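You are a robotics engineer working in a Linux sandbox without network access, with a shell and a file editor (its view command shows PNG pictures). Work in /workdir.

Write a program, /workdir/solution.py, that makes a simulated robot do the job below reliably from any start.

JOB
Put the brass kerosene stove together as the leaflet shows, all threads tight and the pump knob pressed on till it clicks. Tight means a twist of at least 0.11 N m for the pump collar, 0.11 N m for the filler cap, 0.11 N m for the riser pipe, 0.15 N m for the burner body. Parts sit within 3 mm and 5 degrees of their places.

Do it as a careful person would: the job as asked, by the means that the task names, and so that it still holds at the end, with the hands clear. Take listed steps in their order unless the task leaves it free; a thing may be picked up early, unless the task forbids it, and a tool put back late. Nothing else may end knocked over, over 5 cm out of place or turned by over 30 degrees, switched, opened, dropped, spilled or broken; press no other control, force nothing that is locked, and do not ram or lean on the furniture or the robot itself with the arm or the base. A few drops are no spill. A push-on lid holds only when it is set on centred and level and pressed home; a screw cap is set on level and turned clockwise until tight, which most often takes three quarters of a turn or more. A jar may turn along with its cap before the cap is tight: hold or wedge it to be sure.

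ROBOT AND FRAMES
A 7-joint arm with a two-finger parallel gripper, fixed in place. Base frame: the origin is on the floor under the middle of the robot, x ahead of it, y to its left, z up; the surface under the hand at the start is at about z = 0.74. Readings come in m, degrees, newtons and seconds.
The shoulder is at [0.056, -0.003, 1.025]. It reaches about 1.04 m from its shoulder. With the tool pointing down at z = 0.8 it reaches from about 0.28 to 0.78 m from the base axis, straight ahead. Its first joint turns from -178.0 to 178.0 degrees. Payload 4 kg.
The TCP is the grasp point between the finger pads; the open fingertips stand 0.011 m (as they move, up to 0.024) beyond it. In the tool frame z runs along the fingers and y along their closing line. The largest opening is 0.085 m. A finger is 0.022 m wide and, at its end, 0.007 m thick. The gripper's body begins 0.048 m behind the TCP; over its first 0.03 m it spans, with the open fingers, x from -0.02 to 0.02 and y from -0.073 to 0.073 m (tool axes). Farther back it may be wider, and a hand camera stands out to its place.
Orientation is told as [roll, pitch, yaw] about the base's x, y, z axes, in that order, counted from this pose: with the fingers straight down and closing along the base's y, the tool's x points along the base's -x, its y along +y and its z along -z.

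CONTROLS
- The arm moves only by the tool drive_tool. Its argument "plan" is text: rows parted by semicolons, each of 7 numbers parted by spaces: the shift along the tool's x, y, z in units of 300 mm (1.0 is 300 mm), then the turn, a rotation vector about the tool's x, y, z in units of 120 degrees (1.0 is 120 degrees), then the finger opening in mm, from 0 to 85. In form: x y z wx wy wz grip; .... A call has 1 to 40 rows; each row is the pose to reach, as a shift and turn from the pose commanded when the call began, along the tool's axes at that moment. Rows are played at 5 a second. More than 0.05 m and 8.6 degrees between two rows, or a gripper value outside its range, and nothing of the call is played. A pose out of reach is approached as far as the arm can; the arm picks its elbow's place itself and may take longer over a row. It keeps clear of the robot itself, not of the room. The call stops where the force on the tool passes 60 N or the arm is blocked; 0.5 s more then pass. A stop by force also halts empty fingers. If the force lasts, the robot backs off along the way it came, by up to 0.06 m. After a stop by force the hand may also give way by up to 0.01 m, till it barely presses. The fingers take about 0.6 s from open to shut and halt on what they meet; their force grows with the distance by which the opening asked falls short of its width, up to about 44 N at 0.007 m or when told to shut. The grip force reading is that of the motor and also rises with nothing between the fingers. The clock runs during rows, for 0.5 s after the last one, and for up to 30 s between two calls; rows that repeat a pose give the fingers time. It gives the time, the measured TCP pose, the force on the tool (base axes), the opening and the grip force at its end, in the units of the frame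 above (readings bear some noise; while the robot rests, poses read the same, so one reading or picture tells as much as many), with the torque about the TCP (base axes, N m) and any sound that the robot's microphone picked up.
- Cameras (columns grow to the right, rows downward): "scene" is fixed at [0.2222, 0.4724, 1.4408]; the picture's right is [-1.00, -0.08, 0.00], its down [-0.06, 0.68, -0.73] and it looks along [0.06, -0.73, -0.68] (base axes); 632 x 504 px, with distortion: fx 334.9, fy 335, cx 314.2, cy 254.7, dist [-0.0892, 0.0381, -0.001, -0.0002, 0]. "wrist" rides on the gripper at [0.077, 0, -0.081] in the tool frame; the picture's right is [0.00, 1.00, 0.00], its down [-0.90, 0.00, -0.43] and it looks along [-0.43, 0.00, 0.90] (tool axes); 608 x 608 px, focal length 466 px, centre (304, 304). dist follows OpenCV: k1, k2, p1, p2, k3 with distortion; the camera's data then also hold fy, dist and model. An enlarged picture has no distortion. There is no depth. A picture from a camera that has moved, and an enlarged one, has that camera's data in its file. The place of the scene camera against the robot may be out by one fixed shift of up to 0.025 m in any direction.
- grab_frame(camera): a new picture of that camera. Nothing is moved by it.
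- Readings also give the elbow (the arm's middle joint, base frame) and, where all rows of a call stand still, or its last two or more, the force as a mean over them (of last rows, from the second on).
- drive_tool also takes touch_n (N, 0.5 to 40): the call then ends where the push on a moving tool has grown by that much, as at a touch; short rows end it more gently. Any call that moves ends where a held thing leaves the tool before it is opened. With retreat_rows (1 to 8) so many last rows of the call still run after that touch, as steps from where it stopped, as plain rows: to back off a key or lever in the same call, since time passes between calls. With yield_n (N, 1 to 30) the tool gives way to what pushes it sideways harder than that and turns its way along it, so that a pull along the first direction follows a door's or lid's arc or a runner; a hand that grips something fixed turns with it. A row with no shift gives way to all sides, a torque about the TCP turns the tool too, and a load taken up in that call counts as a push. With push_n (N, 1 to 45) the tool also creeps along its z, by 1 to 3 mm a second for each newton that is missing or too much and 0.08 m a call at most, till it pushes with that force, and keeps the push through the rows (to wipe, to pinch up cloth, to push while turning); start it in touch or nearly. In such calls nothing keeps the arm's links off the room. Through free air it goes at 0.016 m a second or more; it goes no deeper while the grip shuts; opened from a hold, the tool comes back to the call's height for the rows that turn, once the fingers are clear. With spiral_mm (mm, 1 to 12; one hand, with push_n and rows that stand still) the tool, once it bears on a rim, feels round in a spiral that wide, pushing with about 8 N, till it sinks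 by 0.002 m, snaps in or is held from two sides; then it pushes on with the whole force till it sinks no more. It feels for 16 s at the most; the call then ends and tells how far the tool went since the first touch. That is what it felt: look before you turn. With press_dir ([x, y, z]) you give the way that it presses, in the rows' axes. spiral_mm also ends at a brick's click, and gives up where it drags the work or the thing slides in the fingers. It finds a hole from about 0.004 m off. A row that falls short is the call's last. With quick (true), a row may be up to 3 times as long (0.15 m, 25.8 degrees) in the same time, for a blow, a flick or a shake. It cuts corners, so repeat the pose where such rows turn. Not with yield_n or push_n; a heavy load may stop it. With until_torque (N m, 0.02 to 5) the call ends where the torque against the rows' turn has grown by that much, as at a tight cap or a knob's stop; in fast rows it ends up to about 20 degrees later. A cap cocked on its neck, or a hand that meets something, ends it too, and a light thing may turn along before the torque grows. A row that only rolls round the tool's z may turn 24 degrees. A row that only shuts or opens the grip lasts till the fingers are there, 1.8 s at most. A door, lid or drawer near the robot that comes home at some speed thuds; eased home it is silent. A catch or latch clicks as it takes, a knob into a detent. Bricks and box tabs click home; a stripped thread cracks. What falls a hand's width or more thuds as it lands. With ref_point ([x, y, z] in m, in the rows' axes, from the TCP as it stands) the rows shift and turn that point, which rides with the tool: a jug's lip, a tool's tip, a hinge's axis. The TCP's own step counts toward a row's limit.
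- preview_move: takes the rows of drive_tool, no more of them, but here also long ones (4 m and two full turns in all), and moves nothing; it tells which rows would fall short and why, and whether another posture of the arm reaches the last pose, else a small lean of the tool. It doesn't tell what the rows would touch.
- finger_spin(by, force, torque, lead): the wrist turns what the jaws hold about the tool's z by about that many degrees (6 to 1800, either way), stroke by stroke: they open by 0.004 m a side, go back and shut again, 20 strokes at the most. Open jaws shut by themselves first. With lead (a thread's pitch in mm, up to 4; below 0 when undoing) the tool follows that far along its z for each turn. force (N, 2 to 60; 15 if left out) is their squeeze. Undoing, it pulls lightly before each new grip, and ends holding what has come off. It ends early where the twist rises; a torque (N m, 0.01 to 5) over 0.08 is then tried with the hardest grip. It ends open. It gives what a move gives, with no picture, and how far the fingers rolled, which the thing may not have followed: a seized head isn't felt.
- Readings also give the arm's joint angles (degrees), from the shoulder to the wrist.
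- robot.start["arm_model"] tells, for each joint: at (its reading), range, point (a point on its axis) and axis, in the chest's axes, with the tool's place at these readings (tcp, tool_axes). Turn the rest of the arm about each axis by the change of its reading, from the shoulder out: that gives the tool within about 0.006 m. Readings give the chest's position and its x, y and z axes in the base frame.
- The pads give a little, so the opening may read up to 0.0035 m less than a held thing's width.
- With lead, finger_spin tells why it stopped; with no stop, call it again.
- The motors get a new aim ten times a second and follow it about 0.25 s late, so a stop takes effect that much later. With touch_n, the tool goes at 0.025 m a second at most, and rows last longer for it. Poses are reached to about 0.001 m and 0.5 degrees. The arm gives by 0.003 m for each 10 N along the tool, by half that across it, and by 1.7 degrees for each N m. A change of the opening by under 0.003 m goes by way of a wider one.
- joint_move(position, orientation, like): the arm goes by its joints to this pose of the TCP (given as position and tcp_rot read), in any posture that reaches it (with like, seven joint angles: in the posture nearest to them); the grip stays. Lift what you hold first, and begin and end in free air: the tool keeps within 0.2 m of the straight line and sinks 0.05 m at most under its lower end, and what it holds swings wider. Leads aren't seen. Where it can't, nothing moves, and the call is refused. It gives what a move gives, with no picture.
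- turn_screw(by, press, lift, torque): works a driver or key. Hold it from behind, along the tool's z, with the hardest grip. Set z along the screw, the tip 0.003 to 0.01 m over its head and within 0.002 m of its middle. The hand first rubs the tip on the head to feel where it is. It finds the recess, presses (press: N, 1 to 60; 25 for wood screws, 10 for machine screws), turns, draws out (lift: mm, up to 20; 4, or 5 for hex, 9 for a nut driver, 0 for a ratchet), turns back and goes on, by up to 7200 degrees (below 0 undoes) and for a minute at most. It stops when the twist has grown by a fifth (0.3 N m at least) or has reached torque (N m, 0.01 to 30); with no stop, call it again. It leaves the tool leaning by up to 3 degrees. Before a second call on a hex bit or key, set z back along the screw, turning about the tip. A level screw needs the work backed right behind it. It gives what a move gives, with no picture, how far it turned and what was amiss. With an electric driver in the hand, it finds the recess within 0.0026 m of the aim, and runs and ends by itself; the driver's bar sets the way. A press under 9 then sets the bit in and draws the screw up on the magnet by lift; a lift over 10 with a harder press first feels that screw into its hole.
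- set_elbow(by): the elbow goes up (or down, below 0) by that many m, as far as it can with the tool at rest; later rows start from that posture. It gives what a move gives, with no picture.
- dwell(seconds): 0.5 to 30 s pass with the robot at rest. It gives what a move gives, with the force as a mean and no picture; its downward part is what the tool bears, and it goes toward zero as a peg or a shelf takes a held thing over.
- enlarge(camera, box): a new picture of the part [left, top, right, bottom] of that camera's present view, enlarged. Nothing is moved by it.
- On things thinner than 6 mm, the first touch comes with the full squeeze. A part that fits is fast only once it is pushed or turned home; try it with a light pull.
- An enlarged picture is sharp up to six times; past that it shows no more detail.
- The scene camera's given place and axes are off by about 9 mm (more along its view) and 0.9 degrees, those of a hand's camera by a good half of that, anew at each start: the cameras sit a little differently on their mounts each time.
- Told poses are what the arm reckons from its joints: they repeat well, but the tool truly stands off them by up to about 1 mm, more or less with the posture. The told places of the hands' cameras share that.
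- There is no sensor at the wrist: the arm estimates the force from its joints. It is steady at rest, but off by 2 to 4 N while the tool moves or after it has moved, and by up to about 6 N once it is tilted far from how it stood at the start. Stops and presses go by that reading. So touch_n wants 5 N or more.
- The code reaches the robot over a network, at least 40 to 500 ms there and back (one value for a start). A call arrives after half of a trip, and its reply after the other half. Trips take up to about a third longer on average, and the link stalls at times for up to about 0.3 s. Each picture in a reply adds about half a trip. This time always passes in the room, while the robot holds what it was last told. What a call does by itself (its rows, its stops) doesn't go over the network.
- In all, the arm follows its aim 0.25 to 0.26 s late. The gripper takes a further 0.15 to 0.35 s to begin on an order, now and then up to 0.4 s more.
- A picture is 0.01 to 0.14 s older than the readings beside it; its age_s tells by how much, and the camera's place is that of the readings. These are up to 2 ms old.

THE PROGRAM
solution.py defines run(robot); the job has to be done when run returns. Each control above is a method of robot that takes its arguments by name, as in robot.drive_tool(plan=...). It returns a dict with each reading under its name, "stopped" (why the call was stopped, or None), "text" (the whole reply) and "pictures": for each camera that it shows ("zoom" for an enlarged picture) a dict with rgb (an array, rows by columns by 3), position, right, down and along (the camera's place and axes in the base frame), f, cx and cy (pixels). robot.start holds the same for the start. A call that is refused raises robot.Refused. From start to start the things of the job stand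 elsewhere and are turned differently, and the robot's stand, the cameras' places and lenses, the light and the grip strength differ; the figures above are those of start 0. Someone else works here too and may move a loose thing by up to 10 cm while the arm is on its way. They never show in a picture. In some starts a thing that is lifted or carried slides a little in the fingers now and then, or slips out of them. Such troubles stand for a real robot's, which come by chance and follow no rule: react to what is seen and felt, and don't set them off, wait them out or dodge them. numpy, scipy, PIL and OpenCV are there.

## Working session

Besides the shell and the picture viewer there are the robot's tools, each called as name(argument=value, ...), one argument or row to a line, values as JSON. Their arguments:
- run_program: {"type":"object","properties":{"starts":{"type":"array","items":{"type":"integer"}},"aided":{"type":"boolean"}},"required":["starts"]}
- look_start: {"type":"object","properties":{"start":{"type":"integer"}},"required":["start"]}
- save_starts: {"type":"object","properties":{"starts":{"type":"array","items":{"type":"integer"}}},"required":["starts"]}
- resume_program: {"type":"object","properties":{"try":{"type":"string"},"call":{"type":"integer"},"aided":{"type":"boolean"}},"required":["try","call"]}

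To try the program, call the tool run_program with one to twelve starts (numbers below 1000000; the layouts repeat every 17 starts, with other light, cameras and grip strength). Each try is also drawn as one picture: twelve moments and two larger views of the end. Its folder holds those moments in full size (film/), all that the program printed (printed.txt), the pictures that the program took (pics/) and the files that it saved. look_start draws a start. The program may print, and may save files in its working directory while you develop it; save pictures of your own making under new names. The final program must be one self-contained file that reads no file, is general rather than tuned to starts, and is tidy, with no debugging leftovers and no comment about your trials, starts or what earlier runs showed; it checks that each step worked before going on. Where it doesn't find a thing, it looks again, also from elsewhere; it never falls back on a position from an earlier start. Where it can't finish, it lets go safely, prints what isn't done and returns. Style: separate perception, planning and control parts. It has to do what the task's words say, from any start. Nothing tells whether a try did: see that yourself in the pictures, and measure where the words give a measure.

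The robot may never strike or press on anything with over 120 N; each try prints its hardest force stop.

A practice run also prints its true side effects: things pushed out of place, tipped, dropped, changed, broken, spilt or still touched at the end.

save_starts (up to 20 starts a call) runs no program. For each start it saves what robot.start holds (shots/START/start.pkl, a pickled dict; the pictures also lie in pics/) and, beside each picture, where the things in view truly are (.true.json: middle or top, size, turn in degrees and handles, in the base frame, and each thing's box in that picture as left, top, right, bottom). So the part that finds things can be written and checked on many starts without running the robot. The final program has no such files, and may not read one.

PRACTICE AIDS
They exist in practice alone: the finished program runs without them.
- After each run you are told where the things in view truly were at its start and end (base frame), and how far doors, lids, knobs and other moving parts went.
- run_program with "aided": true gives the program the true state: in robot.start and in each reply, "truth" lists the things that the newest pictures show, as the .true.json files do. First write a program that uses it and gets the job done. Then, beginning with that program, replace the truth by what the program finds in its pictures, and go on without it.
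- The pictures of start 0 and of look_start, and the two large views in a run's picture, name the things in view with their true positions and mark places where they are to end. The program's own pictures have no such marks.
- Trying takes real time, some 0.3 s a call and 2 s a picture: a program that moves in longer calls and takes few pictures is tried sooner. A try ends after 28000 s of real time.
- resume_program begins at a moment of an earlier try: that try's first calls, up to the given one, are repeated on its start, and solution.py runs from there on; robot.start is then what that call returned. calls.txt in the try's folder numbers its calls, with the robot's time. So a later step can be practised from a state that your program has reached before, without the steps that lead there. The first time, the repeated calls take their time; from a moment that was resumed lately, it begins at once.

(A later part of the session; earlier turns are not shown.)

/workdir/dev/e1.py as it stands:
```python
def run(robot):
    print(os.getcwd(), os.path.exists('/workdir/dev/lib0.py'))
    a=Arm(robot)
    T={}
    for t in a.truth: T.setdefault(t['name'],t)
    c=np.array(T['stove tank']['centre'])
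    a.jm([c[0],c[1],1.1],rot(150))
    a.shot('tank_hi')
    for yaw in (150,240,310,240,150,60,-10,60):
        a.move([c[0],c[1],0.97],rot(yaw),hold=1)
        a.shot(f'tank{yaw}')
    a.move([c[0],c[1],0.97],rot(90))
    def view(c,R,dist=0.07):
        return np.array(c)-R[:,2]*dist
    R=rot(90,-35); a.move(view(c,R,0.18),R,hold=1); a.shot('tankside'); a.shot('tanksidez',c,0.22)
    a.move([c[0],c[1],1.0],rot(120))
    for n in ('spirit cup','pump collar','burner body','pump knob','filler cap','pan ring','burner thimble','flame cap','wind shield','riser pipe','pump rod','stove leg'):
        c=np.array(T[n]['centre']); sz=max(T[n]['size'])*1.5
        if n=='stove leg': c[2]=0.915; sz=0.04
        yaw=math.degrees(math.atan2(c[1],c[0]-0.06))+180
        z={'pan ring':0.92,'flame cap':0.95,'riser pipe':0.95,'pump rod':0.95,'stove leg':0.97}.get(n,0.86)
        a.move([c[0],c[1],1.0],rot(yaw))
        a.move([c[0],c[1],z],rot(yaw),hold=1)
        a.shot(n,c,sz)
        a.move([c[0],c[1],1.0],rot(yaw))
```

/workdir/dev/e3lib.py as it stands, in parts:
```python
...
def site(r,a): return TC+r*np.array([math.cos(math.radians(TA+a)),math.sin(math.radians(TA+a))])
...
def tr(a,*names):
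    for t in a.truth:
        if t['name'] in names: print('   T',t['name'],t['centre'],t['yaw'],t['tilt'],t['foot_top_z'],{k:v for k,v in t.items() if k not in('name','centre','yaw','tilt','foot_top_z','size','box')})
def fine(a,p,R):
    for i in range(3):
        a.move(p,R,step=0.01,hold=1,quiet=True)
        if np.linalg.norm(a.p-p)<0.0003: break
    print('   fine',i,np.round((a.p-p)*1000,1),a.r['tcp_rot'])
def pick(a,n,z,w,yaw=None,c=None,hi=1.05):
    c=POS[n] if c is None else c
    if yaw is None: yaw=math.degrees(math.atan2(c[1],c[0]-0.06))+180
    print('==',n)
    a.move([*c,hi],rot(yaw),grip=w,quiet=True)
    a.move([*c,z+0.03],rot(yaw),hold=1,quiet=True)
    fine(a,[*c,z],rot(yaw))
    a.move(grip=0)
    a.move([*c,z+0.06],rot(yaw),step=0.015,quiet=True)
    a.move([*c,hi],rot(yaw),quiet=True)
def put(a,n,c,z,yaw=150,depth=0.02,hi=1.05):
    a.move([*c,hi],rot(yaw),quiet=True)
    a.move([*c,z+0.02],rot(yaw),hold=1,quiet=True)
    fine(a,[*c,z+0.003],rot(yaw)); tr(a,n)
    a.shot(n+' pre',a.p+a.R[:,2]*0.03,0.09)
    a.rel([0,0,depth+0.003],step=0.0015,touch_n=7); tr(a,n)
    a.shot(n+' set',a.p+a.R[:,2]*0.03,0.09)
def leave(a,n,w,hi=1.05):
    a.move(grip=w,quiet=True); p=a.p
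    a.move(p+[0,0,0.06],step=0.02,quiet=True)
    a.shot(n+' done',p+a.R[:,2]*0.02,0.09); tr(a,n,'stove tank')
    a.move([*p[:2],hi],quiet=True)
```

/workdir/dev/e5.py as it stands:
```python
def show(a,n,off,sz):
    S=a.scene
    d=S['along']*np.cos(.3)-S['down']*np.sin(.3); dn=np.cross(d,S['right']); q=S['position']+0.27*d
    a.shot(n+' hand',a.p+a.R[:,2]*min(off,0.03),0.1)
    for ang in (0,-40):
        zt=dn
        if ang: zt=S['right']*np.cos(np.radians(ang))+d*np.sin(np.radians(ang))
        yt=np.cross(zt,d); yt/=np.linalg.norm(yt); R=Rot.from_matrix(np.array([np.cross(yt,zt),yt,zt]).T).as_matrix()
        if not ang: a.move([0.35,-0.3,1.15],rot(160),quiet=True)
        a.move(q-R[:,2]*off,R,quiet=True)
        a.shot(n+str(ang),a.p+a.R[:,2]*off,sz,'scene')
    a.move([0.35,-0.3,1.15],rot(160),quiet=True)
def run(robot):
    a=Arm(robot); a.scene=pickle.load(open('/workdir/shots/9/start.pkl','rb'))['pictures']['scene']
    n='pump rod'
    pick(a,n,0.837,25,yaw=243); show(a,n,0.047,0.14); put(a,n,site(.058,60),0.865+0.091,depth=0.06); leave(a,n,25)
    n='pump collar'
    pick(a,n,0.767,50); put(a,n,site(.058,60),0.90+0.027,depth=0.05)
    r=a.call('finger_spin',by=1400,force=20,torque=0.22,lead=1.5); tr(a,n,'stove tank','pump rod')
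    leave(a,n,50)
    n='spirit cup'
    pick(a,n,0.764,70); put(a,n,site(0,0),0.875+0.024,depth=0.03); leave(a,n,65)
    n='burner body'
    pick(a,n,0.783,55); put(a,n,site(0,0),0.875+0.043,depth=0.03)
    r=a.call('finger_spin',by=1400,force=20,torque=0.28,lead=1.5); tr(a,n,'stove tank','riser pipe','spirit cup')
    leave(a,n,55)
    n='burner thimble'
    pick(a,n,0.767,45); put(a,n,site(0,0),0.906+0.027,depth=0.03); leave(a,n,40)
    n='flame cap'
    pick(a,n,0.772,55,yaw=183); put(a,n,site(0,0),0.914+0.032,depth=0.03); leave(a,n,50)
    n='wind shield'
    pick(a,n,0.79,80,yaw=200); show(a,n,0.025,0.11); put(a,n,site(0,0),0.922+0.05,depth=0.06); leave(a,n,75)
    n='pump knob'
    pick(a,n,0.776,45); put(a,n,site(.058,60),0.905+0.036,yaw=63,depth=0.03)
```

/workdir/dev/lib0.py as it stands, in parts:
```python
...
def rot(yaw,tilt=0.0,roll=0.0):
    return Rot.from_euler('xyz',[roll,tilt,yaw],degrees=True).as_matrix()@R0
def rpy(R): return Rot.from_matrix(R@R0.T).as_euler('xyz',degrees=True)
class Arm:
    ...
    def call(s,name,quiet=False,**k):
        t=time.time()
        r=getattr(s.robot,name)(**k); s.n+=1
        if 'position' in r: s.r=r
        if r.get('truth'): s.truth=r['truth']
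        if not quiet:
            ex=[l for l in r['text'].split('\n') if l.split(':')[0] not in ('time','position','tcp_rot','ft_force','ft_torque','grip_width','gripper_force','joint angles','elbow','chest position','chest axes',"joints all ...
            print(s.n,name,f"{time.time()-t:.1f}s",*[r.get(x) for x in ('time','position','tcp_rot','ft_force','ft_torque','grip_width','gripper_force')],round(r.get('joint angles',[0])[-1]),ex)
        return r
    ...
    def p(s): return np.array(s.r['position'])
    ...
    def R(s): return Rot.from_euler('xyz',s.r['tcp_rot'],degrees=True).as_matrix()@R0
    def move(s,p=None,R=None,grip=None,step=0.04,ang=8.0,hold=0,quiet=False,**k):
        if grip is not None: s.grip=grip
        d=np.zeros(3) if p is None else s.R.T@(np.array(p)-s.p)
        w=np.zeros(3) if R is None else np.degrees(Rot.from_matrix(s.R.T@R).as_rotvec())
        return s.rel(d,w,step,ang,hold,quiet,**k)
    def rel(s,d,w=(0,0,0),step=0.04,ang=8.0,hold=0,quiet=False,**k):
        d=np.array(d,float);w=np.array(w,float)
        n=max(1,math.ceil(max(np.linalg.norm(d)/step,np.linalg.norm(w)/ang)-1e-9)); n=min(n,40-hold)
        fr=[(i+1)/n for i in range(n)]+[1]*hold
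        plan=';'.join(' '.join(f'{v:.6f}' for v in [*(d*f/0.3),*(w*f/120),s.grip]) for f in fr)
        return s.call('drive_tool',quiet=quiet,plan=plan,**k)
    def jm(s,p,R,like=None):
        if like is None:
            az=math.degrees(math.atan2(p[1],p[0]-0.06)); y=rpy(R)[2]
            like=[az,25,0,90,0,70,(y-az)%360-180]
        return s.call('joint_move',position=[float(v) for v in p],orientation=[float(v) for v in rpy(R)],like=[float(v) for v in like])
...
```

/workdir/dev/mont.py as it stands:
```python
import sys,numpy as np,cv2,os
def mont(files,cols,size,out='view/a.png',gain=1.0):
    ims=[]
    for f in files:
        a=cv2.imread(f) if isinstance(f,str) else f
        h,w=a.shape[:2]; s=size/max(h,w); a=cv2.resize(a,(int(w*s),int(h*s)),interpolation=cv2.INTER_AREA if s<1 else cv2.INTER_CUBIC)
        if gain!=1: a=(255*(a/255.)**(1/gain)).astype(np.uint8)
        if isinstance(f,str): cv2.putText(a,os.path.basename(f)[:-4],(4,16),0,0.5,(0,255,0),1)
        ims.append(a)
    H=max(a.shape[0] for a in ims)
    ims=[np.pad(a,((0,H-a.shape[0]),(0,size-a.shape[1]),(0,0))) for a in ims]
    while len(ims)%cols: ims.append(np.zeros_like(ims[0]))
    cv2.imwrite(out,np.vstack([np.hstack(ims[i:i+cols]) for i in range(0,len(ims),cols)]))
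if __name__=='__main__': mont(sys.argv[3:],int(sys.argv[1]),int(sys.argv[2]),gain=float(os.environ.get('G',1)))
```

```bash
cd /workdir; grep -v shot runs/009*/printed.txt | cut -c1-200 | head -62;  python3 dev/mont.py 8 245 $(ls runs/009_start9/pics/*zoom.png | tail -32)
```

```text
== pump rod
   fine 2 [-23.1 -53.  192.3] [0.4, -0.2, -81.2]
6 drive_tool 0.5s 263.1 [0.3759, -0.028, 1.0294] [0.4, -0.1, -81.2] [-3.9, -1.5, -1.3] [0.3, -0.57, 0.2] 0.0 20.0 -176 ['mean force: [-3.96, -1.57, -1.01]']
   fine 2 [ -5.7 -32.8 127.8] [36.5, -32.5, -124.8]
   T pump rod [0.399, 0.025, 0.79] -87.0 0 [0.746, 0.834] {}
22 drive_tool 3.8s 283.4 [0.3527, -0.2168, 1.0437] [36.5, -32.5, -124.8] [-3.9, -3.9, -2.0] [0.21, -0.44, 0.52] 0.0 20.5 -175 []
   T pump rod [0.399, 0.025, 0.79] -87.0 0 [0.746, 0.834] {}
   T stove tank [0.33, -0.191, 0.803] 93.0 0 [0.74, 0.865] {}
   T pump rod [0.399, 0.025, 0.79] -87.0 0 [0.746, 0.834] {}
== pump collar
   fine 2 [ 54.7 155.8 278.6] [36.3, -31.0, -127.9]
33 drive_tool 1.0s 293.8 [0.3457, -0.2232, 1.0456] [36.3, -31.0, -127.9] [-4.5, -3.0, -2.3] [0.04, -0.52, 0.58] 0.0 18.8 -176 ['mean force: [-4.7, -3.12, -2.53]']
   fine 2 [ -5.7 -84.2 112.6] [36.4, -29.6, -129.3]
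   T pump collar [0.291, -0.379, 0.748] 13.0 0 [0.74, 0.756] {}
42 drive_tool 2.7s 305.9 [0.343, -0.2493, 1.0173] [36.4, -29.6, -129.3] [-4.7, -4.5, -0.7] [0.45, -0.45, 0.62] 0.0 18.6 -176 ['out of reach, approached as far as the arm can: row 26 (row 26: joint 6, 
   T pump collar [0.291, -0.379, 0.748] 13.0 0 [0.74, 0.756] {}
44 finger_spin 1.1s 308.2 [0.3431, -0.2492, 1.0174] [36.4, -29.6, -129.3] [-4.6, -4.6, -0.5] [0.48, -0.42, 0.6] 0.0 18.6 -176 ['mean force: [-4.66, -4.75, -0.65]', 'fingers rolled: 0.0', 'strokes: 0',
   T stove tank [0.33, -0.191, 0.803] 93.0 0 [0.74, 0.865] {}
   T pump rod [0.399, 0.025, 0.79] -87.0 0 [0.746, 0.834] {}
   T pump collar [0.291, -0.379, 0.748] 13.0 0 [0.74, 0.756] {}
   T stove tank [0.33, -0.191, 0.803] 93.0 0 [0.74, 0.865] {}
   T pump collar [0.291, -0.379, 0.748] 13.0 0 [0.74, 0.756] {}
== spirit cup
   fine 2 [-24.8 111.1 282.5] [36.3, -28.7, -129.6]
54 drive_tool 0.9s 320.0 [0.3392, -0.2519, 1.0465] [36.3, -28.7, -129.6] [-6.4, -5.1, -1.7] [0.35, -0.59, 0.85] 0.0 18.7 -175 ['mean force: [-6.38, -5.08, -1.98]']
   fine 2 [ 15.1 -59.8 140.3] [35.8, -27.4, -130.8]
   T spirit cup [0.364, -0.363, 0.747] 2.0 0 [0.74, 0.755] {}
63 drive_tool 2.4s 331.2 [0.3359, -0.273, 1.0204] [35.8, -27.4, -130.8] [-5.1, -2.9, -3.0] [0.08, -0.58, 0.62] 0.0 18.6 -176 ['out of reach, approached as far as the arm can: row 22 (row 22: joint 6, 
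   T spirit cup [0.364, -0.363, 0.747] 2.0 0 [0.74, 0.755] {}
   T stove tank [0.33, -0.191, 0.803] 93.0 0 [0.74, 0.865] {}
   T spirit cup [0.364, -0.363, 0.747] 2.0 0 [0.74, 0.755] {}
== burner body
   fine 2 [102.7 136.9 260.8] [36.4, -26.2, -132.2]
74 drive_tool 0.7s 341.9 [0.3287, -0.2751, 1.0438] [36.3, -26.3, -132.1] [-2.9, -3.8, -1.7] [0.33, -0.31, 0.4] 0.0 20.8 -176 ['mean force: [-3.11, -3.89, -1.68]']
   fine 2 [  3.6 -83.  120.1] [35.9, -25.0, -133.3]
   T burner body [0.226, -0.412, 0.761] 167.0 0 [0.74, 0.783] {}
83 drive_tool 1.9s 353.0 [0.3244, -0.2941, 1.0185] [35.9, -25.0, -133.3] [-5.1, -4.2, -1.2] [0.33, -0.55, 0.63] 0.0 20.7 -176 ['out of reach, approached as far as the arm can: row 21 (row 21: joint 6,
   T burner body [0.226, -0.412, 0.761] 167.0 0 [0.74, 0.783] {}
85 finger_spin 1.0s 355.4 [0.3244, -0.2941, 1.0186] [35.9, -25.0, -133.3] [-5.4, -4.2, -1.2] [0.31, -0.57, 0.65] 0.0 21.2 -176 ['mean force: [-5.52, -4.0, -1.47]', 'fingers rolled: 0.0', 'strokes: 0',
   T stove tank [0.33, -0.191, 0.803] 93.0 0 [0.74, 0.865] {}
   T spirit cup [0.364, -0.363, 0.747] 2.0 0 [0.74, 0.755] {}
   T riser pipe [0.318, -0.192, 0.844] -116.0 0 [0.812, 0.875] {}
   T burner body [0.226, -0.412, 0.761] 167.0 0 [0.74, 0.783] {}
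   T stove tank [0.33, -0.191, 0.803] 93.0 0 [0.74, 0.865] {}
   T burner body [0.226, -0.412, 0.761] 167.0 0 [0.74, 0.783] {}
== burner thimble
   fine 2 [-187.9 -114.8  278.5] [35.8, -24.5, -133.0]
95 drive_tool 0.5s 365.6 [0.3231, -0.2918, 1.0454] [35.8, -24.5, -133.0] [-4.6, -4.1, -1.2] [0.33, -0.5, 0.62] 0.0 21.2 -175 ['mean force: [-4.57, -4.09, -1.07]']
   fine 2 [  1.  -97.4 106.7] [35.2, -23.2, -133.7]
   T burner thimble [0.511, -0.177, 0.748] 44.0 0 [0.74, 0.756] {}
104 drive_tool 1.8s 376.5 [0.3213, -0.3074, 1.0216] [35.2, -23.2, -133.1] [-5.4, -2.8, -1.8] [0.22, -0.56, 0.63] 0.0 20.7 -175 ['out of reach, approached as far as the arm can: row 20 (row 20: joint 6
   T burner thimble [0.511, -0.177, 0.748] 44.0 0 [0.74, 0.756] {}
   T stove tank [0.33, -0.191, 0.803] 93.0 0 [0.74, 0.865] {}
   T burner thimble [0.511, -0.177, 0.748] 44.0 0 [0.74, 0.756] {}
== flame cap
   fine 2 [-167.7 -428.8  270.7] [34.8, -22.6, -132.8]
115 drive_tool 0.6s 386.6 [0.3201, -0.2943, 1.0427] [34.8, -22.3, -132.9] [-5.6, -2.7, -2.1] [0.06, -0.7, 0.74] 0.0 19.2 -175 ['mean force: [-5.18, -2.81, -2.1]']
   fine 2 [ -3.1 -96.   90.2] [34.2, -21.0, -133.7]
   T flame cap [0.488, 0.134, 0.752] -135.0 0 [0.74, 0.763] {}
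124 drive_tool 2.3s 397.7 [0.3182, -0.3054, 1.0158] [34.2, -21.0, -133.7] [-3.7, -1.9, -0.4] [0.19, -0.39, 0.46] 0.0 19.8 -176 ['out of reach, approached as far as the arm can: row 21 (row 21: joint 6
   T flame cap [0.488, 0.134, 0.752] -135.0 0 [0.74, 0.763] {}
   T stove tank [0.33, -0.191, 0.803] 93.0 0 [0.74, 0.865] {}
```

View /workdir/view/a.png

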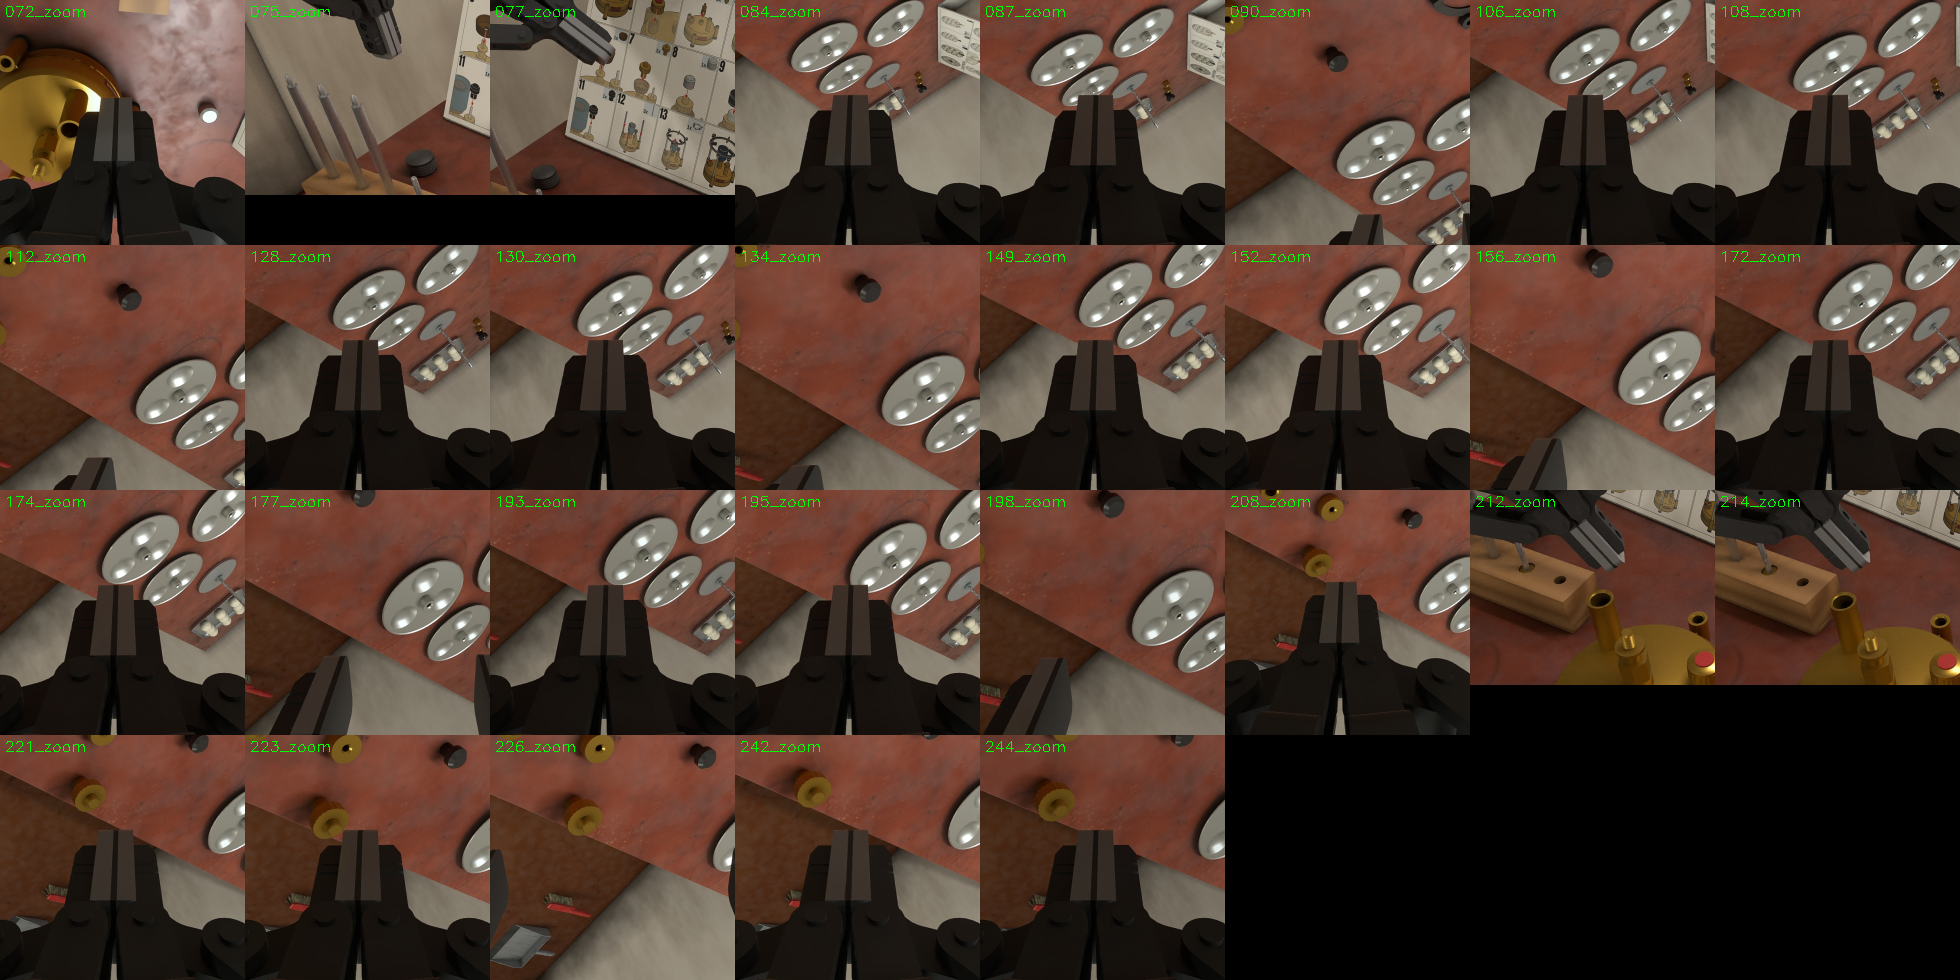

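```bash
cd /workdir; python3 - <<'E'
s=open('dev/lib0.py').read()
s=s.replace("""        if grip is not None: s.grip=grip
""","""        if grip is not None: s.grip=grip
        if R is not None and p is not None and R[2,2]<-0.7 and s.R[2,2]<-0.7:
            az=lambda p: math.degrees(math.atan2(p[1],p[0]-0.06))
            y0=az(s.p)+(rpy(s.R)[2]-az(s.p))%360; y1=az(p)+(rpy(R)[2]-az(p))%360
            if abs(y1-y0)>170: s.move((s.p+p)/2,rot((y0+y1)/2),quiet=True)
""")
s=s.replace("        if not quiet:\n","        if not quiet or r['stopped'] or 'out of reach' in r['text']:\n")
open('dev/lib0.py','w').write(s)
E
cat dev/lib0.py dev/e3lib.py dev/e5.py > solution.py
```

```text
(no output)
```

resume_program(
  try="007_start9",
  call=45,
  aided=true,
)

```text
start 9: the program ran to its end; ended at 538 s after 173 calls; force stops 0; side effects: none; picture: runs/010_start9/film.png
truly, at the start (base frame, m): stove tank middle [0.33, -0.191, 0.803], turned 93.0 degrees; pump rod middle [0.399, 0.025, 0.79], turned -87.0 degrees; spirit cup middle [0.364, -0.363, 0.747], turned 2.0 degrees; burner thimble middle [0.511, -0.177, 0.748], turned 44.0 degrees; flame cap middle [0.488, 0.134, 0.752], turned -135.0 degrees; wind shield middle [0.255, 0.079, 0.765], turned 165.0 degrees; stove leg middle [0.397, 0.07, 0.835], turned -87.0 degrees; stove leg middle [0.395, 0.115, 0.835], turned -87.0 degrees; stove leg middle [0.393, 0.16, 0.835], turned -87.0 degrees; pan ring middle [0.575, -0.493, 0.75], turned -143.0 degrees; filler cap middle [0.289, -0.572, 0.75], turned -106.0 degrees; riser pipe middle [0.4, -0.02, 0.809], turned -87.0 degrees; pump collar middle [0.291, -0.379, 0.748], turned 13.0 degrees; burner body middle [0.226, -0.412, 0.761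], turned 167.0 degrees; pump knob middle [0.355, -0.502, 0.753], turned 132.0 degrees; leaflet middle [0.668, -0.024, 0.873], turned -94.0 degrees
truly, at the end (base frame, m): stove tank middle [0.33, -0.191, 0.803], turned 93.0 degrees; pump rod middle [0.345, -0.14, 0.853], turned -178.0 degrees; spirit cup middle [0.364, -0.363, 0.747], turned 2.0 degrees; burner thimble middle [0.511, -0.177, 0.748], turned 44.0 degrees; wind shield middle [0.255, 0.079, 0.765], turned 165.0 degrees; pan ring middle [0.575, -0.493, 0.75], turned -143.0 degrees; filler cap middle [0.35, -0.241, 0.826], turned -67.0 degrees; riser pipe middle [0.318, -0.192, 0.844], turned -116.0 degrees; pump collar middle [0.345, -0.14, 0.864], turned 162.0 degrees; burner body middle [0.226, -0.412, 0.761], turned 167.0 degrees; pump knob middle [0.355, -0.502, 0.753], turned 132.0 degrees; peg block middle [0.397, 0.07, 0.764], turned 93.0 degrees; leaflet middle [0.668, -0.024, 0.873], turned -94.0 degrees
ort by 0.008 m and 2.0 degrees)']
   fine 2 [-78.7 324.1 218.2] [10.6, -4.3, -131.8]
163 drive_tool 0.8s 526.0 [0.2763, -0.1778, 0.9941] [10.6, -4.4, -131.8] [-2.9, -1.2, -0.4] [0.19, -0.33, 0.22] 0.0 21.1 -176 ['mean force: [-2.91, -1.3, -0.19]']
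164 drive_tool 0.6s 526.9 [0.2757, -0.1792, 0.9932] [10.6, -4.4, -132.4] [-5.1, -1.8, -0.9] [0.36, -0.68, 0.21] 0.0 21.1 -176 ['out of reach, approached as far as the arm can: row 1 (row 1: joint 6, 7 at its end (1 is at the shoulder); short by 0.013 m and 4.0 degrees)']
165 drive_tool 0.4s 527.8 [0.2753, -0.1808, 0.9931] [10.6, -4.3, -132.4] [-3.1, -1.6, -2.1] [0.24, -0.45, 0.21] 0.0 21.0 -175 ['out of reach, approached as far as the arm can: row 1 (row 1: joint 6, 7 at its end (1 is at the shoulder); short by 0.023 m and 7.0 degrees)']
166 drive_tool 0.6s 528.6 [0.2743, -0.1813, 0.9933] [10.8, -3.8, -132.9] [-3.3, -1.0, -1.4] [0.2, -0.45, 0.19] 0.0 21.5 -176 ['out of reach, approached as far as the arm can: row 1 (row 1: joint 6, 7 at its end (1 is at the shoulder); short by 0.005 m and 8.0 degrees)']
167 drive_tool 0.6s 529.5 [0.2729, -0.1809, 0.9935] [11.3, -4.0, -133.4] [-4.0, -0.8, -2.2] [0.18, -0.54, 0.22] 0.0 21.2 -176 ['out of reach, approached as far as the arm can: row 1 (row 1: joint 6, 7 at its end (1 is at the shoulder); short by 0.005 m and 7.0 degrees)']
168 drive_tool 0.7s 530.3 [0.2718, -0.1813, 0.9923] [11.3, -4.0, -133.4] [-4.7, -1.7, -1.8] [0.3, -0.64, 0.18] 0.0 21.1 -175 ['out of reach, approached as far as the arm can: row 1 (row 1: joint 6, 7 at its end (1 is at the shoulder); short by 0.005 m and 7.0 degrees)']
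169 drive_tool 0.7s 531.2 [0.2708, -0.1808, 0.9923] [11.3, -4.0, -133.9] [-3.9, -0.6, -0.7] [0.14, -0.52, 0.19] 0.0 21.2 -176 ['out of reach, approached as far as the arm can: row 1 (row 1: joint 6, 7 at its end (1 is at the shoulder); short by 0.005 m and 7.0 degrees)']
170 drive_tool 0.6s 532.0 [0.2707, -0.1807, 0.9913] [11.3, -4.0, -134.4] [-5.0, -2.1, -1.9] [0.3, -0.65, 0.26] 0.0 20.7 -176 ['out of reach, approached as far as the arm can: row 1 (row 1: joint 6, 7 at its end (1 is at the shoulder); short by 0.005 m and 7.0 degrees)']
   fine 2 [-73.1 -40.3  47.3] [11.3, -4.0, -134.4]
   T pump knob [0.355, -0.502, 0.753] 132.0 0 [0.74, 0.767] {}
171 shot pump knob pre
172 drive_tool 2.1s 537.3 [0.2736, -0.1869, 0.9587] [11.3, -4.0, -134.4] [-5.1, -0.8, 0.2] [0.13, -0.66, 0.28] 0.0 20.9 -175 []
   T pump knob [0.355, -0.502, 0.753] 132.0 0 [0.74, 0.767] {}
173 shot pump knob set
```

```bash
cd /workdir; grep -v shot runs/010*/printed.txt | cut -c1-180 | head -56;  python3 dev/mont.py 8 245 $(ls runs/010_start9/pics/*zoom.png | tail -32)
```

```text
== pump rod
   fine 2 [-0.1 -0.4 -0.5] [-0.2, 0.0, -116.8]
7 drive_tool 1.2s 267.4 [0.3989, 0.0247, 0.8366] [-0.2, 0.0, -117.3] [-2.1, -0.8, -1.3] [0.21, -0.28, 0.06] 0.006 24.1 85 ['mean force: [-2.31, -0.56, -1.39]']
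   fine 2 [-0.7 -0.1  0.5] [0.0, 0.1, 150.2]
   T pump rod [0.343, -0.14, 0.911] -179.0 0 [0.867, 0.955] {}
23 drive_tool 7.1s 298.9 [0.3435, -0.1397, 0.9015] [0.0, -0.4, 150.2] [-2.5, -2.4, 0.5] [0.43, -0.34, 0.18] 0.006 24.8 23 ["stopped in row 39: the force on the tool changed by as m
   T pump rod [0.344, -0.14, 0.853] -178.0 1 [0.809, 0.898] {}
   T stove tank [0.33, -0.191, 0.803] 93.0 0 [0.74, 0.865] {}
   T pump rod [0.345, -0.14, 0.853] -178.0 1 [0.809, 0.898] {}
== pump collar
   fine 2 [0.7 0.3 0.6] [0.0, 0.0, 121.4]
34 drive_tool 1.1s 313.0 [0.2915, -0.3786, 0.7674] [0.0, -0.1, 121.4] [-4.2, -1.5, -1.5] [0.23, -0.62, 0.08] 0.0296 25.6 46 ['mean force: [-3.95, -1.54, -1.71]']
   fine 2 [-0.5 -0.2 -0.1] [-0.1, 0.0, 150.0]
   T pump collar [0.344, -0.141, 0.91] 42.0 0 [0.902, 0.918] {}
43 drive_tool 6.0s 331.4 [0.344, -0.1402, 0.8873] [0.0, 0.0, 150.0] [-3.3, -0.8, -1.4] [0.24, -0.51, 0.11] 0.0296 25.9 26 ["stopped in row 32: the force on the tool changed by as m
   T pump collar [0.344, -0.14, 0.868] 42.0 0 [0.859, 0.876] {}
45 finger_spin 49.7s 395.6 [0.3442, -0.1406, 0.8836] [0.1, -0.2, -90.2] [-2.9, -0.2, -1.7] [0.14, -0.42, 0.01] 0.0448 0.0 -175 ['mean force: [-3.09, 0.12, -1.52]', 'fingers rolled:
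   T stove tank [0.33, -0.191, 0.803] 93.0 0 [0.74, 0.865] {}
   T pump rod [0.345, -0.14, 0.853] -178.0 0 [0.809, 0.897] {}
   T pump collar [0.345, -0.14, 0.864] 162.0 0 [0.856, 0.872] {}
   T stove tank [0.33, -0.191, 0.803] 93.0 0 [0.74, 0.865] {}
   T pump collar [0.345, -0.14, 0.864] 162.0 0 [0.856, 0.872] {}
== spirit cup
50 drive_tool 0.9s 401.1 [0.3439, -0.1603, 1.0488] [0.4, -0.2, -101.5] [-2.4, -0.2, -1.1] [0.19, -0.27, 0.09] 0.0696 0.1 -175 ['out of reach, approached as far as the arm can: row 
51 drive_tool 0.5s 401.9 [0.3428, -0.1626, 1.0464] [0.4, -0.1, -102.5] [-2.2, -0.4, -2.6] [0.25, -0.32, 0.07] 0.0696 0.0 -176 ['out of reach, approached as far as the arm can: row 
52 drive_tool 0.7s 402.8 [0.3421, -0.164, 1.044] [0.4, -0.2, -103.0] [-4.2, -0.9, -1.3] [0.3, -0.57, 0.01] 0.0696 0.1 -176 ['out of reach, approached as far as the arm can: row 1 (
53 drive_tool 0.6s 403.7 [0.3413, -0.1653, 1.0414] [0.5, -0.1, -103.8] [-3.3, -2.5, -1.4] [0.43, -0.44, 0.06] 0.0696 0.1 -176 ['out of reach, approached as far as the arm can: row 
54 drive_tool 0.6s 404.5 [0.3398, -0.1672, 1.039] [0.5, -0.2, -104.3] [-3.7, -1.8, 0.2] [0.29, -0.5, 0.1] 0.0696 0.0 -176 ['out of reach, approached as far as the arm can: row 1 (r
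   fine 2 [-24.2 195.8 275. ] [0.5, -0.2, -104.3]
55 drive_tool 0.7s 406.4 [0.3398, -0.1671, 1.0386] [0.5, -0.2, -104.3] [-4.4, -0.8, 0.5] [0.14, -0.62, 0.14] 0.0 21.3 -176 ['mean force: [-4.16, -1.29, 0.55]']
56 drive_tool 0.7s 407.3 [0.3387, -0.1687, 1.0372] [0.7, -0.5, -105.2] [-4.3, 0.0, -0.6] [0.07, -0.58, 0.17] 0.0 21.0 -176 ['out of reach, approached as far as the arm can: row 1 (
57 drive_tool 0.5s 408.1 [0.3383, -0.1698, 1.0362] [0.7, -0.4, -105.2] [-3.0, -0.2, -0.8] [0.11, -0.4, 0.13] 0.0 21.0 -175 ['out of reach, approached as far as the arm can: row 1 (
58 drive_tool 0.6s 409.0 [0.3373, -0.1702, 1.0363] [0.7, -0.4, -105.7] [-2.3, 0.0, 0.5] [0.1, -0.34, 0.08] 0.0 21.1 -175 ['out of reach, approached as far as the arm can: row 1 (ro
59 drive_tool 0.5s 409.9 [0.3363, -0.1708, 1.0353] [0.7, -0.5, -106.2] [-3.7, -0.7, -0.8] [0.15, -0.57, 0.04] 0.0 20.8 -176 ['out of reach, approached as far as the arm can: row 1 
60 drive_tool 0.4s 410.7 [0.3355, -0.1712, 1.0342] [0.7, -0.4, -106.2] [-3.0, -0.4, 0.4] [0.15, -0.43, 0.09] 0.0 21.0 -175 ['out of reach, approached as far as the arm can: row 1 (
61 drive_tool 0.5s 411.6 [0.3342, -0.1705, 1.0331] [1.0, -0.8, -106.7] [-2.5, -1.6, -0.6] [0.3, -0.31, 0.09] 0.0 20.9 -176 ['out of reach, approached as far as the arm can: row 1 (
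62 drive_tool 0.5s 412.4 [0.3332, -0.1713, 1.0321] [1.4, -0.5, -107.2] [-2.0, -0.1, -1.0] [0.05, -0.19, 0.05] 0.0 20.6 -176 ['out of reach, approached as far as the arm can: row 1 
   fine 2 [ 15.6  20.9 130.1] [1.4, -0.5, -107.2]
   T spirit cup [0.364, -0.363, 0.747] 2.0 0 [0.74, 0.755] {}
64 drive_tool 2.2s 417.7 [0.3346, -0.1714, 0.9993] [1.4, -0.5, -107.2] [-2.3, -1.1, 0.3] [0.18, -0.28, 0.16] 0.0 21.3 -175 []
   T spirit cup [0.364, -0.363, 0.747] 2.0 0 [0.74, 0.755] {}
67 drive_tool 0.6s 420.6 [0.3333, -0.1723, 1.0391] [1.4, -0.5, -107.2] [-2.5, 0.2, -2.0] [0.01, -0.43, 0.08] 0.0648 0.0 -176 ['out of reach, approached as far as the arm can: row 3
   T stove tank [0.33, -0.191, 0.803] 93.0 0 [0.74, 0.865] {}
   T spirit cup [0.364, -0.363, 0.747] 2.0 0 [0.74, 0.755] {}
69 drive_tool 0.4s 421.7 [0.3318, -0.1726, 1.0422] [1.4, -0.5, -106.7] [-2.2, -0.7, -1.8] [0.2, -0.34, 0.08] 0.0648 0.1 -175 ['out of reach, approached as far as the arm can: row 1
== burner body
70 drive_tool 0.7s 423.1 [0.3308, -0.1731, 1.0421] [1.4, -0.5, -107.2] [-2.5, -1.0, -2.0] [0.3, -0.36, 0.15] 0.0548 0.2 -175 ['out of reach, approached as far as the arm can: row 1
71 drive_tool 0.6s 423.9 [0.3293, -0.1749, 1.0402] [1.4, -0.5, -107.7] [-3.0, -0.6, -1.6] [0.26, -0.45, 0.09] 0.0548 0.0 -175 ['out of reach, approached as far as the arm can: row 
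72 drive_tool 0.8s 424.8 [0.3275, -0.1769, 1.0377] [1.8, -0.9, -108.7] [-3.4, -1.2, -1.0] [0.35, -0.54, 0.18] 0.0548 0.1 -176 ['out of reach, approached as far as the arm can: row 
73 drive_tool 0.8s 425.6 [0.3256, -0.1782, 1.0351] [1.7, -0.8, -109.6] [-2.8, -0.6, -1.3] [0.24, -0.44, 0.12] 0.0548 0.1 -175 ['out of reach, approached as far as the arm can: row 
74 drive_tool 0.8s 426.5 [0.3246, -0.18, 1.0329] [1.8, -0.8, -110.4] [-4.0, -1.3, -1.4] [0.35, -0.57, 0.18] 0.0548 0.1 -176 ['out of reach, approached as far as the arm can: row 1 
   fine 2 [ 98.6 232.  249.9] [1.8, -0.8, -110.4]
75 drive_tool 0.8s 427.9 [0.3246, -0.1801, 1.033] [1.8, -0.8, -110.4] [-4.1, -0.9, -1.1] [0.29, -0.6, 0.14] 0.0 20.7 -176 ['mean force: [-4.07, -0.7, -1.32]']
76 drive_tool 0.6s 428.8 [0.3222, -0.182, 1.0316] [1.8, -0.8, -110.9] [-2.7, 0.5, 0.9] [0.06, -0.35, 0.2] 0.0 20.7 -176 ['out of reach, approached as far as the arm can: row 1 (row
77 drive_tool 0.6s 429.7 [0.3218, -0.1831, 1.0316] [1.8, -0.8, -111.4] [-1.3, 0.1, 0.5] [0.12, -0.17, 0.15] 0.0 21.0 -176 ['out of reach, approached as far as the arm can: row 1 (r
78 drive_tool 0.5s 430.5 [0.321, -0.1832, 1.0305] [1.8, -0.8, -111.9] [-3.2, -0.8, -0.9] [0.25, -0.4, 0.17] 0.0 21.1 -176 ['out of reach, approached as far as the arm can: row 1 (r
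```

View /workdir/view/a.png

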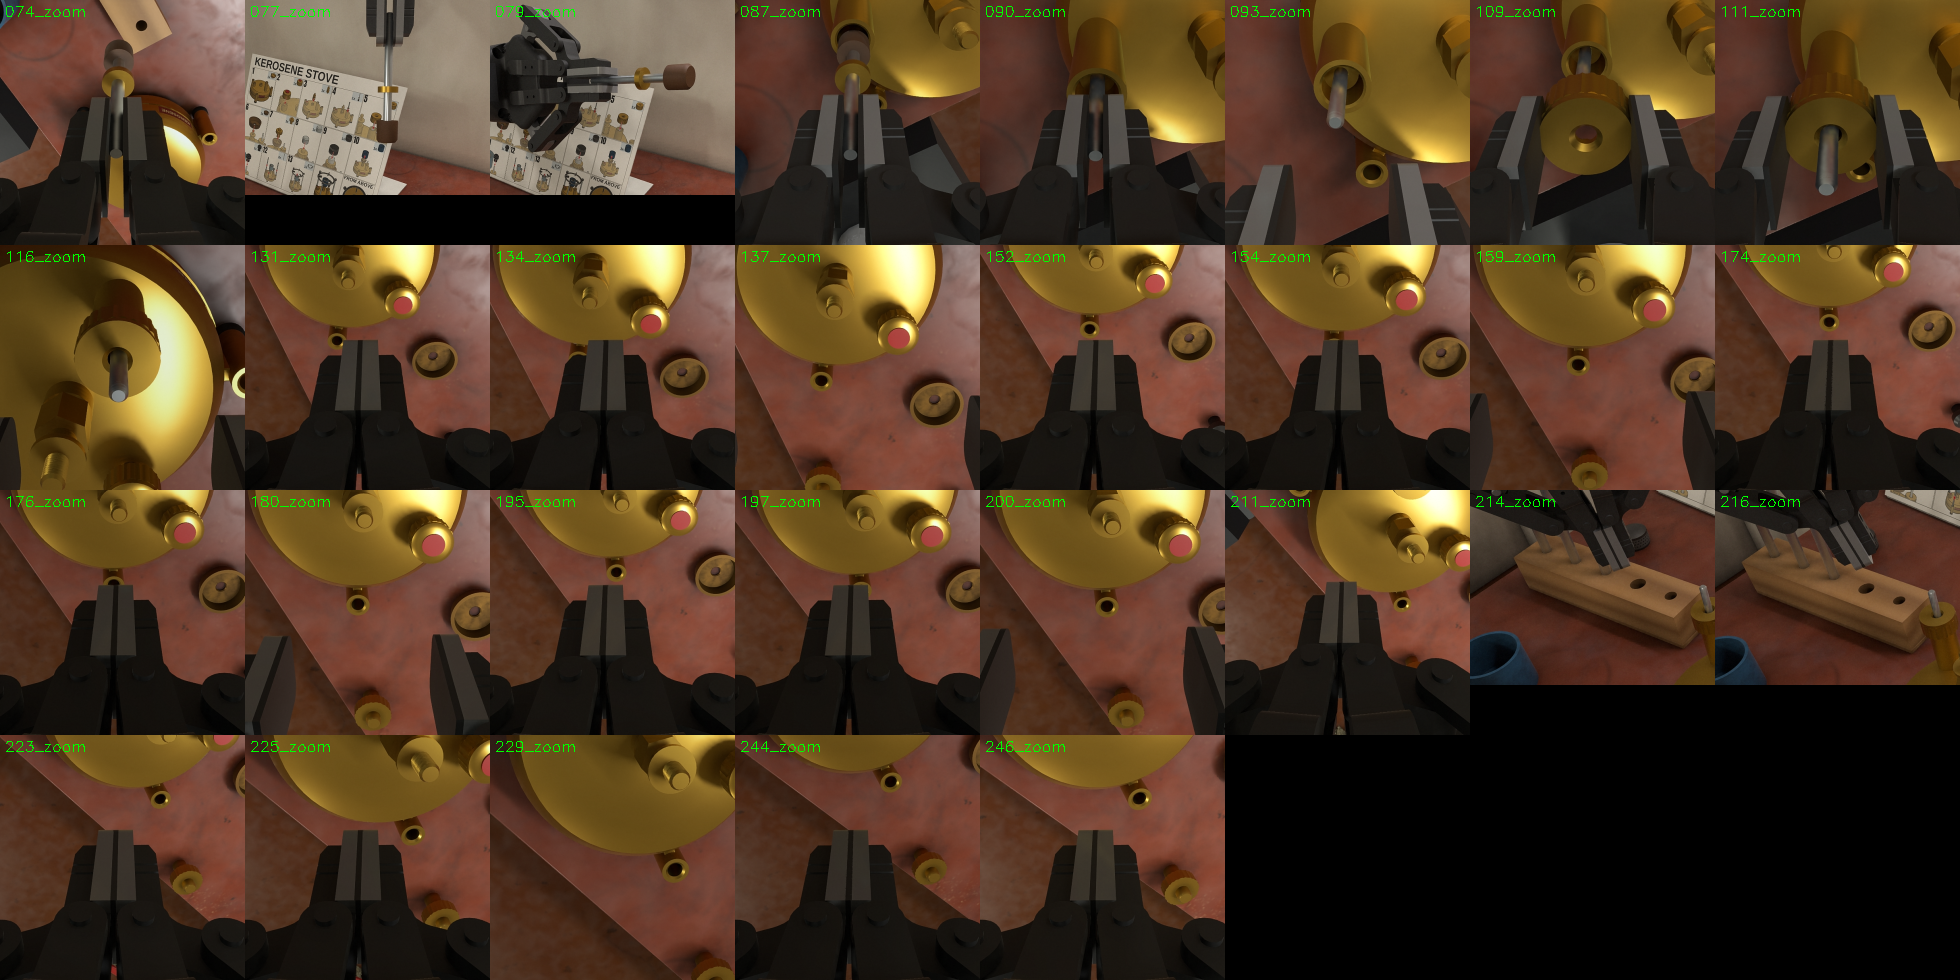

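```bash
cd /workdir; grep "^45 " runs/010*/printed.txt; sed -n '88,96p' runs/010*/calls.txt; head -3 runs/010*/calls.txt; python3 - <<'E'
s=open('dev/lib0.py').read()
s=s.replace("y0=az(s.p)+(rpy(s.R)[2]-az(s.p))%360;","b=az(s.p)+s.r['joint angles'][6]; y0=b+(rpy(s.R)[2]-b)%360;")
s=s.replace("            print(s.n,name,","            if 'out of reach' in r['text'] and not s.lax: raise SystemExit(r['text'])\n            print(s.n,name,").replace("s.n=0;","s.n=0; s.lax=False;")
open('dev/lib0.py','w').write(s)
s=open('dev/e3lib.py').read()
s=s.replace("    a.move([*c,hi],rot(yaw),grip=w,quiet=True)\n","    a.jm([*c,hi],rot(yaw)); print(a.r['joint angles']); a.grip=w\n")
s+='''
def screw(a,n,w,tq,y0=240,stroke=180):
    for i in range(9):
        r=a.rel([0,0,0.0015*stroke/360],[0,0,stroke],ang=15,until_torque=tq); tr(a,n)
        if r['stopped']: break
        a.move(grip=w,quiet=True); p=a.p
        a.move(p,rot(y0-90),ang=8,quiet=True); fine(a,[*site(0,0),p[2]],rot(y0)); a.move(grip=0,quiet=True)
    print(a.r['joint angles'])
'''
open('dev/e3lib.py','w').write(s)
s=open('dev/e5.py').read()
i=s.index("    n='pump rod'"); j=s.index("    n='spirit cup'")
s=s[:i]+"""    n='pump collar'
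    a.jm([*site(.058,60),1.0],rot(240)); a.move([*site(.058,60),0.9],rot(240)); fine(a,[*site(.058,60),0.8836],rot(240)); a.move(grip=0)
    for i in range(3):
        r=a.rel([0,0,0.0004],[0,0,90],ang=8,until_torque=0.2); tr(a,n)
    leave(a,n,50)
"""+s[j:]
s=s.replace("put(a,n,site(0,0),0.875+0.043,depth=0.03)","put(a,n,site(0,0),0.875+0.043,depth=0.03,yaw=240)").replace("r=a.call('finger_spin',by=1400,force=20,torque=0.28,lead=1.5);","screw(a,n,46,0.25);")
s=s.replace("    S=a.scene\n","    S=a.scene; a.lax=True\n").replace("def run(","    a.lax=False\ndef run(")
open('dev/e5.py','w').write(s)
E
cat dev/lib0.py dev/e3lib.py dev/e5.py > solution.py
```

```text
45 finger_spin 49.7s 395.6 [0.3442, -0.1406, 0.8836] [0.1, -0.2, -90.2] [-2.9, -0.2, -1.7] [0.14, -0.42, 0.01] 0.0448 0.0 -175 ['mean force: [-3.09, 0.12, -1.52]', 'fingers rolled: 960.0', 'strokes: 6']
88 331.4 s drive_tool
89 331.6 s enlarge
90 395.6 s finger_spin
91 396.8 s drive_tool
92 398.1 s drive_tool
93 398.2 s enlarge
94 399.6 s drive_tool
95 401.1 s drive_tool
96 401.9 s drive_tool
1 8.0 s joint_move
2 11.0 s drive_tool
3 13.4 s drive_tool
```

resume_program(
  try="010_start9",
  call=94,
  aided=true,
)

```text
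start 9: the program crashed; ended at 663 s after 141 calls; force stops 0; side effects: none; picture: runs/011_start9/film.png
truly, at the start (base frame, m): stove tank middle [0.33, -0.191, 0.803], turned 93.0 degrees; pump rod middle [0.399, 0.025, 0.79], turned -87.0 degrees; spirit cup middle [0.364, -0.363, 0.747], turned 2.0 degrees; burner thimble middle [0.511, -0.177, 0.748], turned 44.0 degrees; flame cap middle [0.488, 0.134, 0.752], turned -135.0 degrees; wind shield middle [0.255, 0.079, 0.765], turned 165.0 degrees; stove leg middle [0.397, 0.07, 0.835], turned -87.0 degrees; stove leg middle [0.395, 0.115, 0.835], turned -87.0 degrees; stove leg middle [0.393, 0.16, 0.835], turned -87.0 degrees; pan ring middle [0.575, -0.493, 0.75], turned -143.0 degrees; filler cap middle [0.289, -0.572, 0.75], turned -106.0 degrees; riser pipe middle [0.4, -0.02, 0.809], turned -87.0 degrees; pump collar middle [0.291, -0.379, 0.748], turned 13.0 degrees; burner body middle [0.226, -0.412, 0.761], turned 167.0 degrees; pump knob middle [0.355, -0.502, 0.753], turned 132.0 degrees; leaflet middle [0.668, -0.024, 0.873], turned -94.0 degrees
truly, at the end (base frame, m): stove tank middle [0.33, -0.191, 0.803], turned 93.0 degrees; pump rod middle [0.345, -0.14, 0.853], turned -178.0 degrees; spirit cup middle [0.318, -0.192, 0.867], turned 23.0 degrees; flame cap middle [0.317, -0.193, 0.908], turned -168.0 degrees; wind shield middle [0.255, 0.079, 0.765], turned 165.0 degrees; stove leg middle [0.397, 0.07, 0.835], turned -87.0 degrees; stove leg middle [0.395, 0.115, 0.835], turned -87.0 degrees; stove leg middle [0.393, 0.16, 0.835], turned -87.0 degrees; pan ring middle [0.575, -0.493, 0.75], turned -143.0 degrees; filler cap middle [0.35, -0.24, 0.826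], turned -67.0 degrees; riser pipe middle [0.318, -0.192, 0.844], turned -115.0 degrees; pump collar middle [0.344, -0.14, 0.863], turned 54.0 degrees; burner body middle [0.318, -0.192, 0.885], turned 94.0 degrees; pump knob middle [0.355, -0.502, 0.753], turned 132.0 degrees; peg block middle [0.397, 0.07, 0.764], turned 93.0 degrees; leaflet middle [0.668, -0.024, 0.873], turned -94.0 degrees
0.1, 159.0] [-3.8, -2.4, 0.1] [0.41, -0.6, 0.12] 0.0232 25.6 7 ['mean force: [-3.72, -2.5, 0.06]']
   fine 2 [ 0.  -0.3 -0.3] [-0.1, 0.0, 149.9]
   T burner thimble [0.317, -0.192, 0.917] 35.0 0 [0.909, 0.926] {}
113 shot burner thimble pre
114 drive_tool 3.2s 622.6 [0.3181, -0.1923, 0.9226] [-0.1, 0.0, 149.9] [-4.2, -0.6, 1.0] [0.21, -0.61, 0.11] 0.0232 26.8 12 ["stopped in row 11: the force on the tool changed by as much as was asked; the commanded pose now lies on the row's line, as far along as the tool got"]
   T burner thimble [0.317, -0.192, 0.904] 35.0 0 [0.896, 0.913] {}
115 shot burner thimble set
118 shot burner thimble done
   T stove tank [0.33, -0.191, 0.803] 93.0 0 [0.74, 0.865] {}
   T burner thimble [0.318, -0.192, 0.904] 35.0 0 [0.896, 0.913] {}
== flame cap
120 joint_move 1.6s 629.9 [0.4882, 0.1339, 1.0503] [0.3, 0.0, -177.0] [-1.8, -2.3, -1.7] [0.44, -0.26, 0.05] 0.0404 0.0 -15 []
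[15.8, 19.7, -2.2, 81.7, 1.0, 78.8, -15.1]
   fine 2 [ 0.2 -0.5 -0.1] [-0.3, -0.2, -177.0]
125 drive_tool 1.3s 638.5 [0.4882, 0.1337, 0.7719] [-0.3, -0.2, -177.0] [-3.0, -0.6, -0.9] [0.13, -0.41, 0.1] 0.0336 25.9 -14 ['mean force: [-2.82, -0.75, -0.88]']
   fine 2 [-0.3 -0.4 -0.1] [-0.1, 0.0, 149.9]
133 shot flame cap pre
134 drive_tool 4.3s 653.9 [0.3171, -0.1925, 0.9278] [-0.1, 0.0, 149.9] [-4.2, -0.9, 1.3] [0.2, -0.6, 0.15] 0.0336 25.8 14 ["stopped in row 17: the force on the tool changed by as much as was asked; the commanded pose now lies on the row's line, as far along as the tool got"]
   T flame cap [0.317, -0.193, 0.908] -168.0 0 [0.896, 0.92] {}
135 shot flame cap set
138 shot flame cap done
   T stove tank [0.33, -0.191, 0.803] 93.0 0 [0.74, 0.865] {}
   T flame cap [0.317, -0.193, 0.908] -168.0 0 [0.896, 0.92] {}
== wind shield
140 joint_move 1.1s 659.9 [0.2547, 0.0795, 1.0497] [-0.1, -0.2, -159.9] [-3.7, -1.9, 0.2] [0.32, -0.64, 0.18] 0.0504 0.1 1 []
[13.9, -12.8, -5.9, 116.6, -1.4, 76.3, 0.8]
time: 662.7
position: [0.2568, 0.0789, 0.8267]
tcp_rot: [0.2, 0.2, -160.0]
ft_force: [-3.5, -0.6, -1.1]
ft_torque: [0.18, -0.5, 0.1]
grip_width: 0.0804
gripper_force: 0.1
joint angles: [-8.0, 18.5, -36.3, 144.9, 29.9, 22.6, -34.8]
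elbow: [0.188, -0.0249, 1.425]
out of reach, approached as far as the arm can: row 6 (row 6: joint 4 at its end (1 is at the shoulder); short by 0.006 m and 0.0 degrees)
joints allow a turn about the tool's z of: [150.0, -290.0]
chest position: [0.0001, 0.0001, 1.025]
chest axes: [[1.0, 0.0, 0.0], [0.0, 1.0, 0.0], [0.0, 0.0, 1.0]]
```

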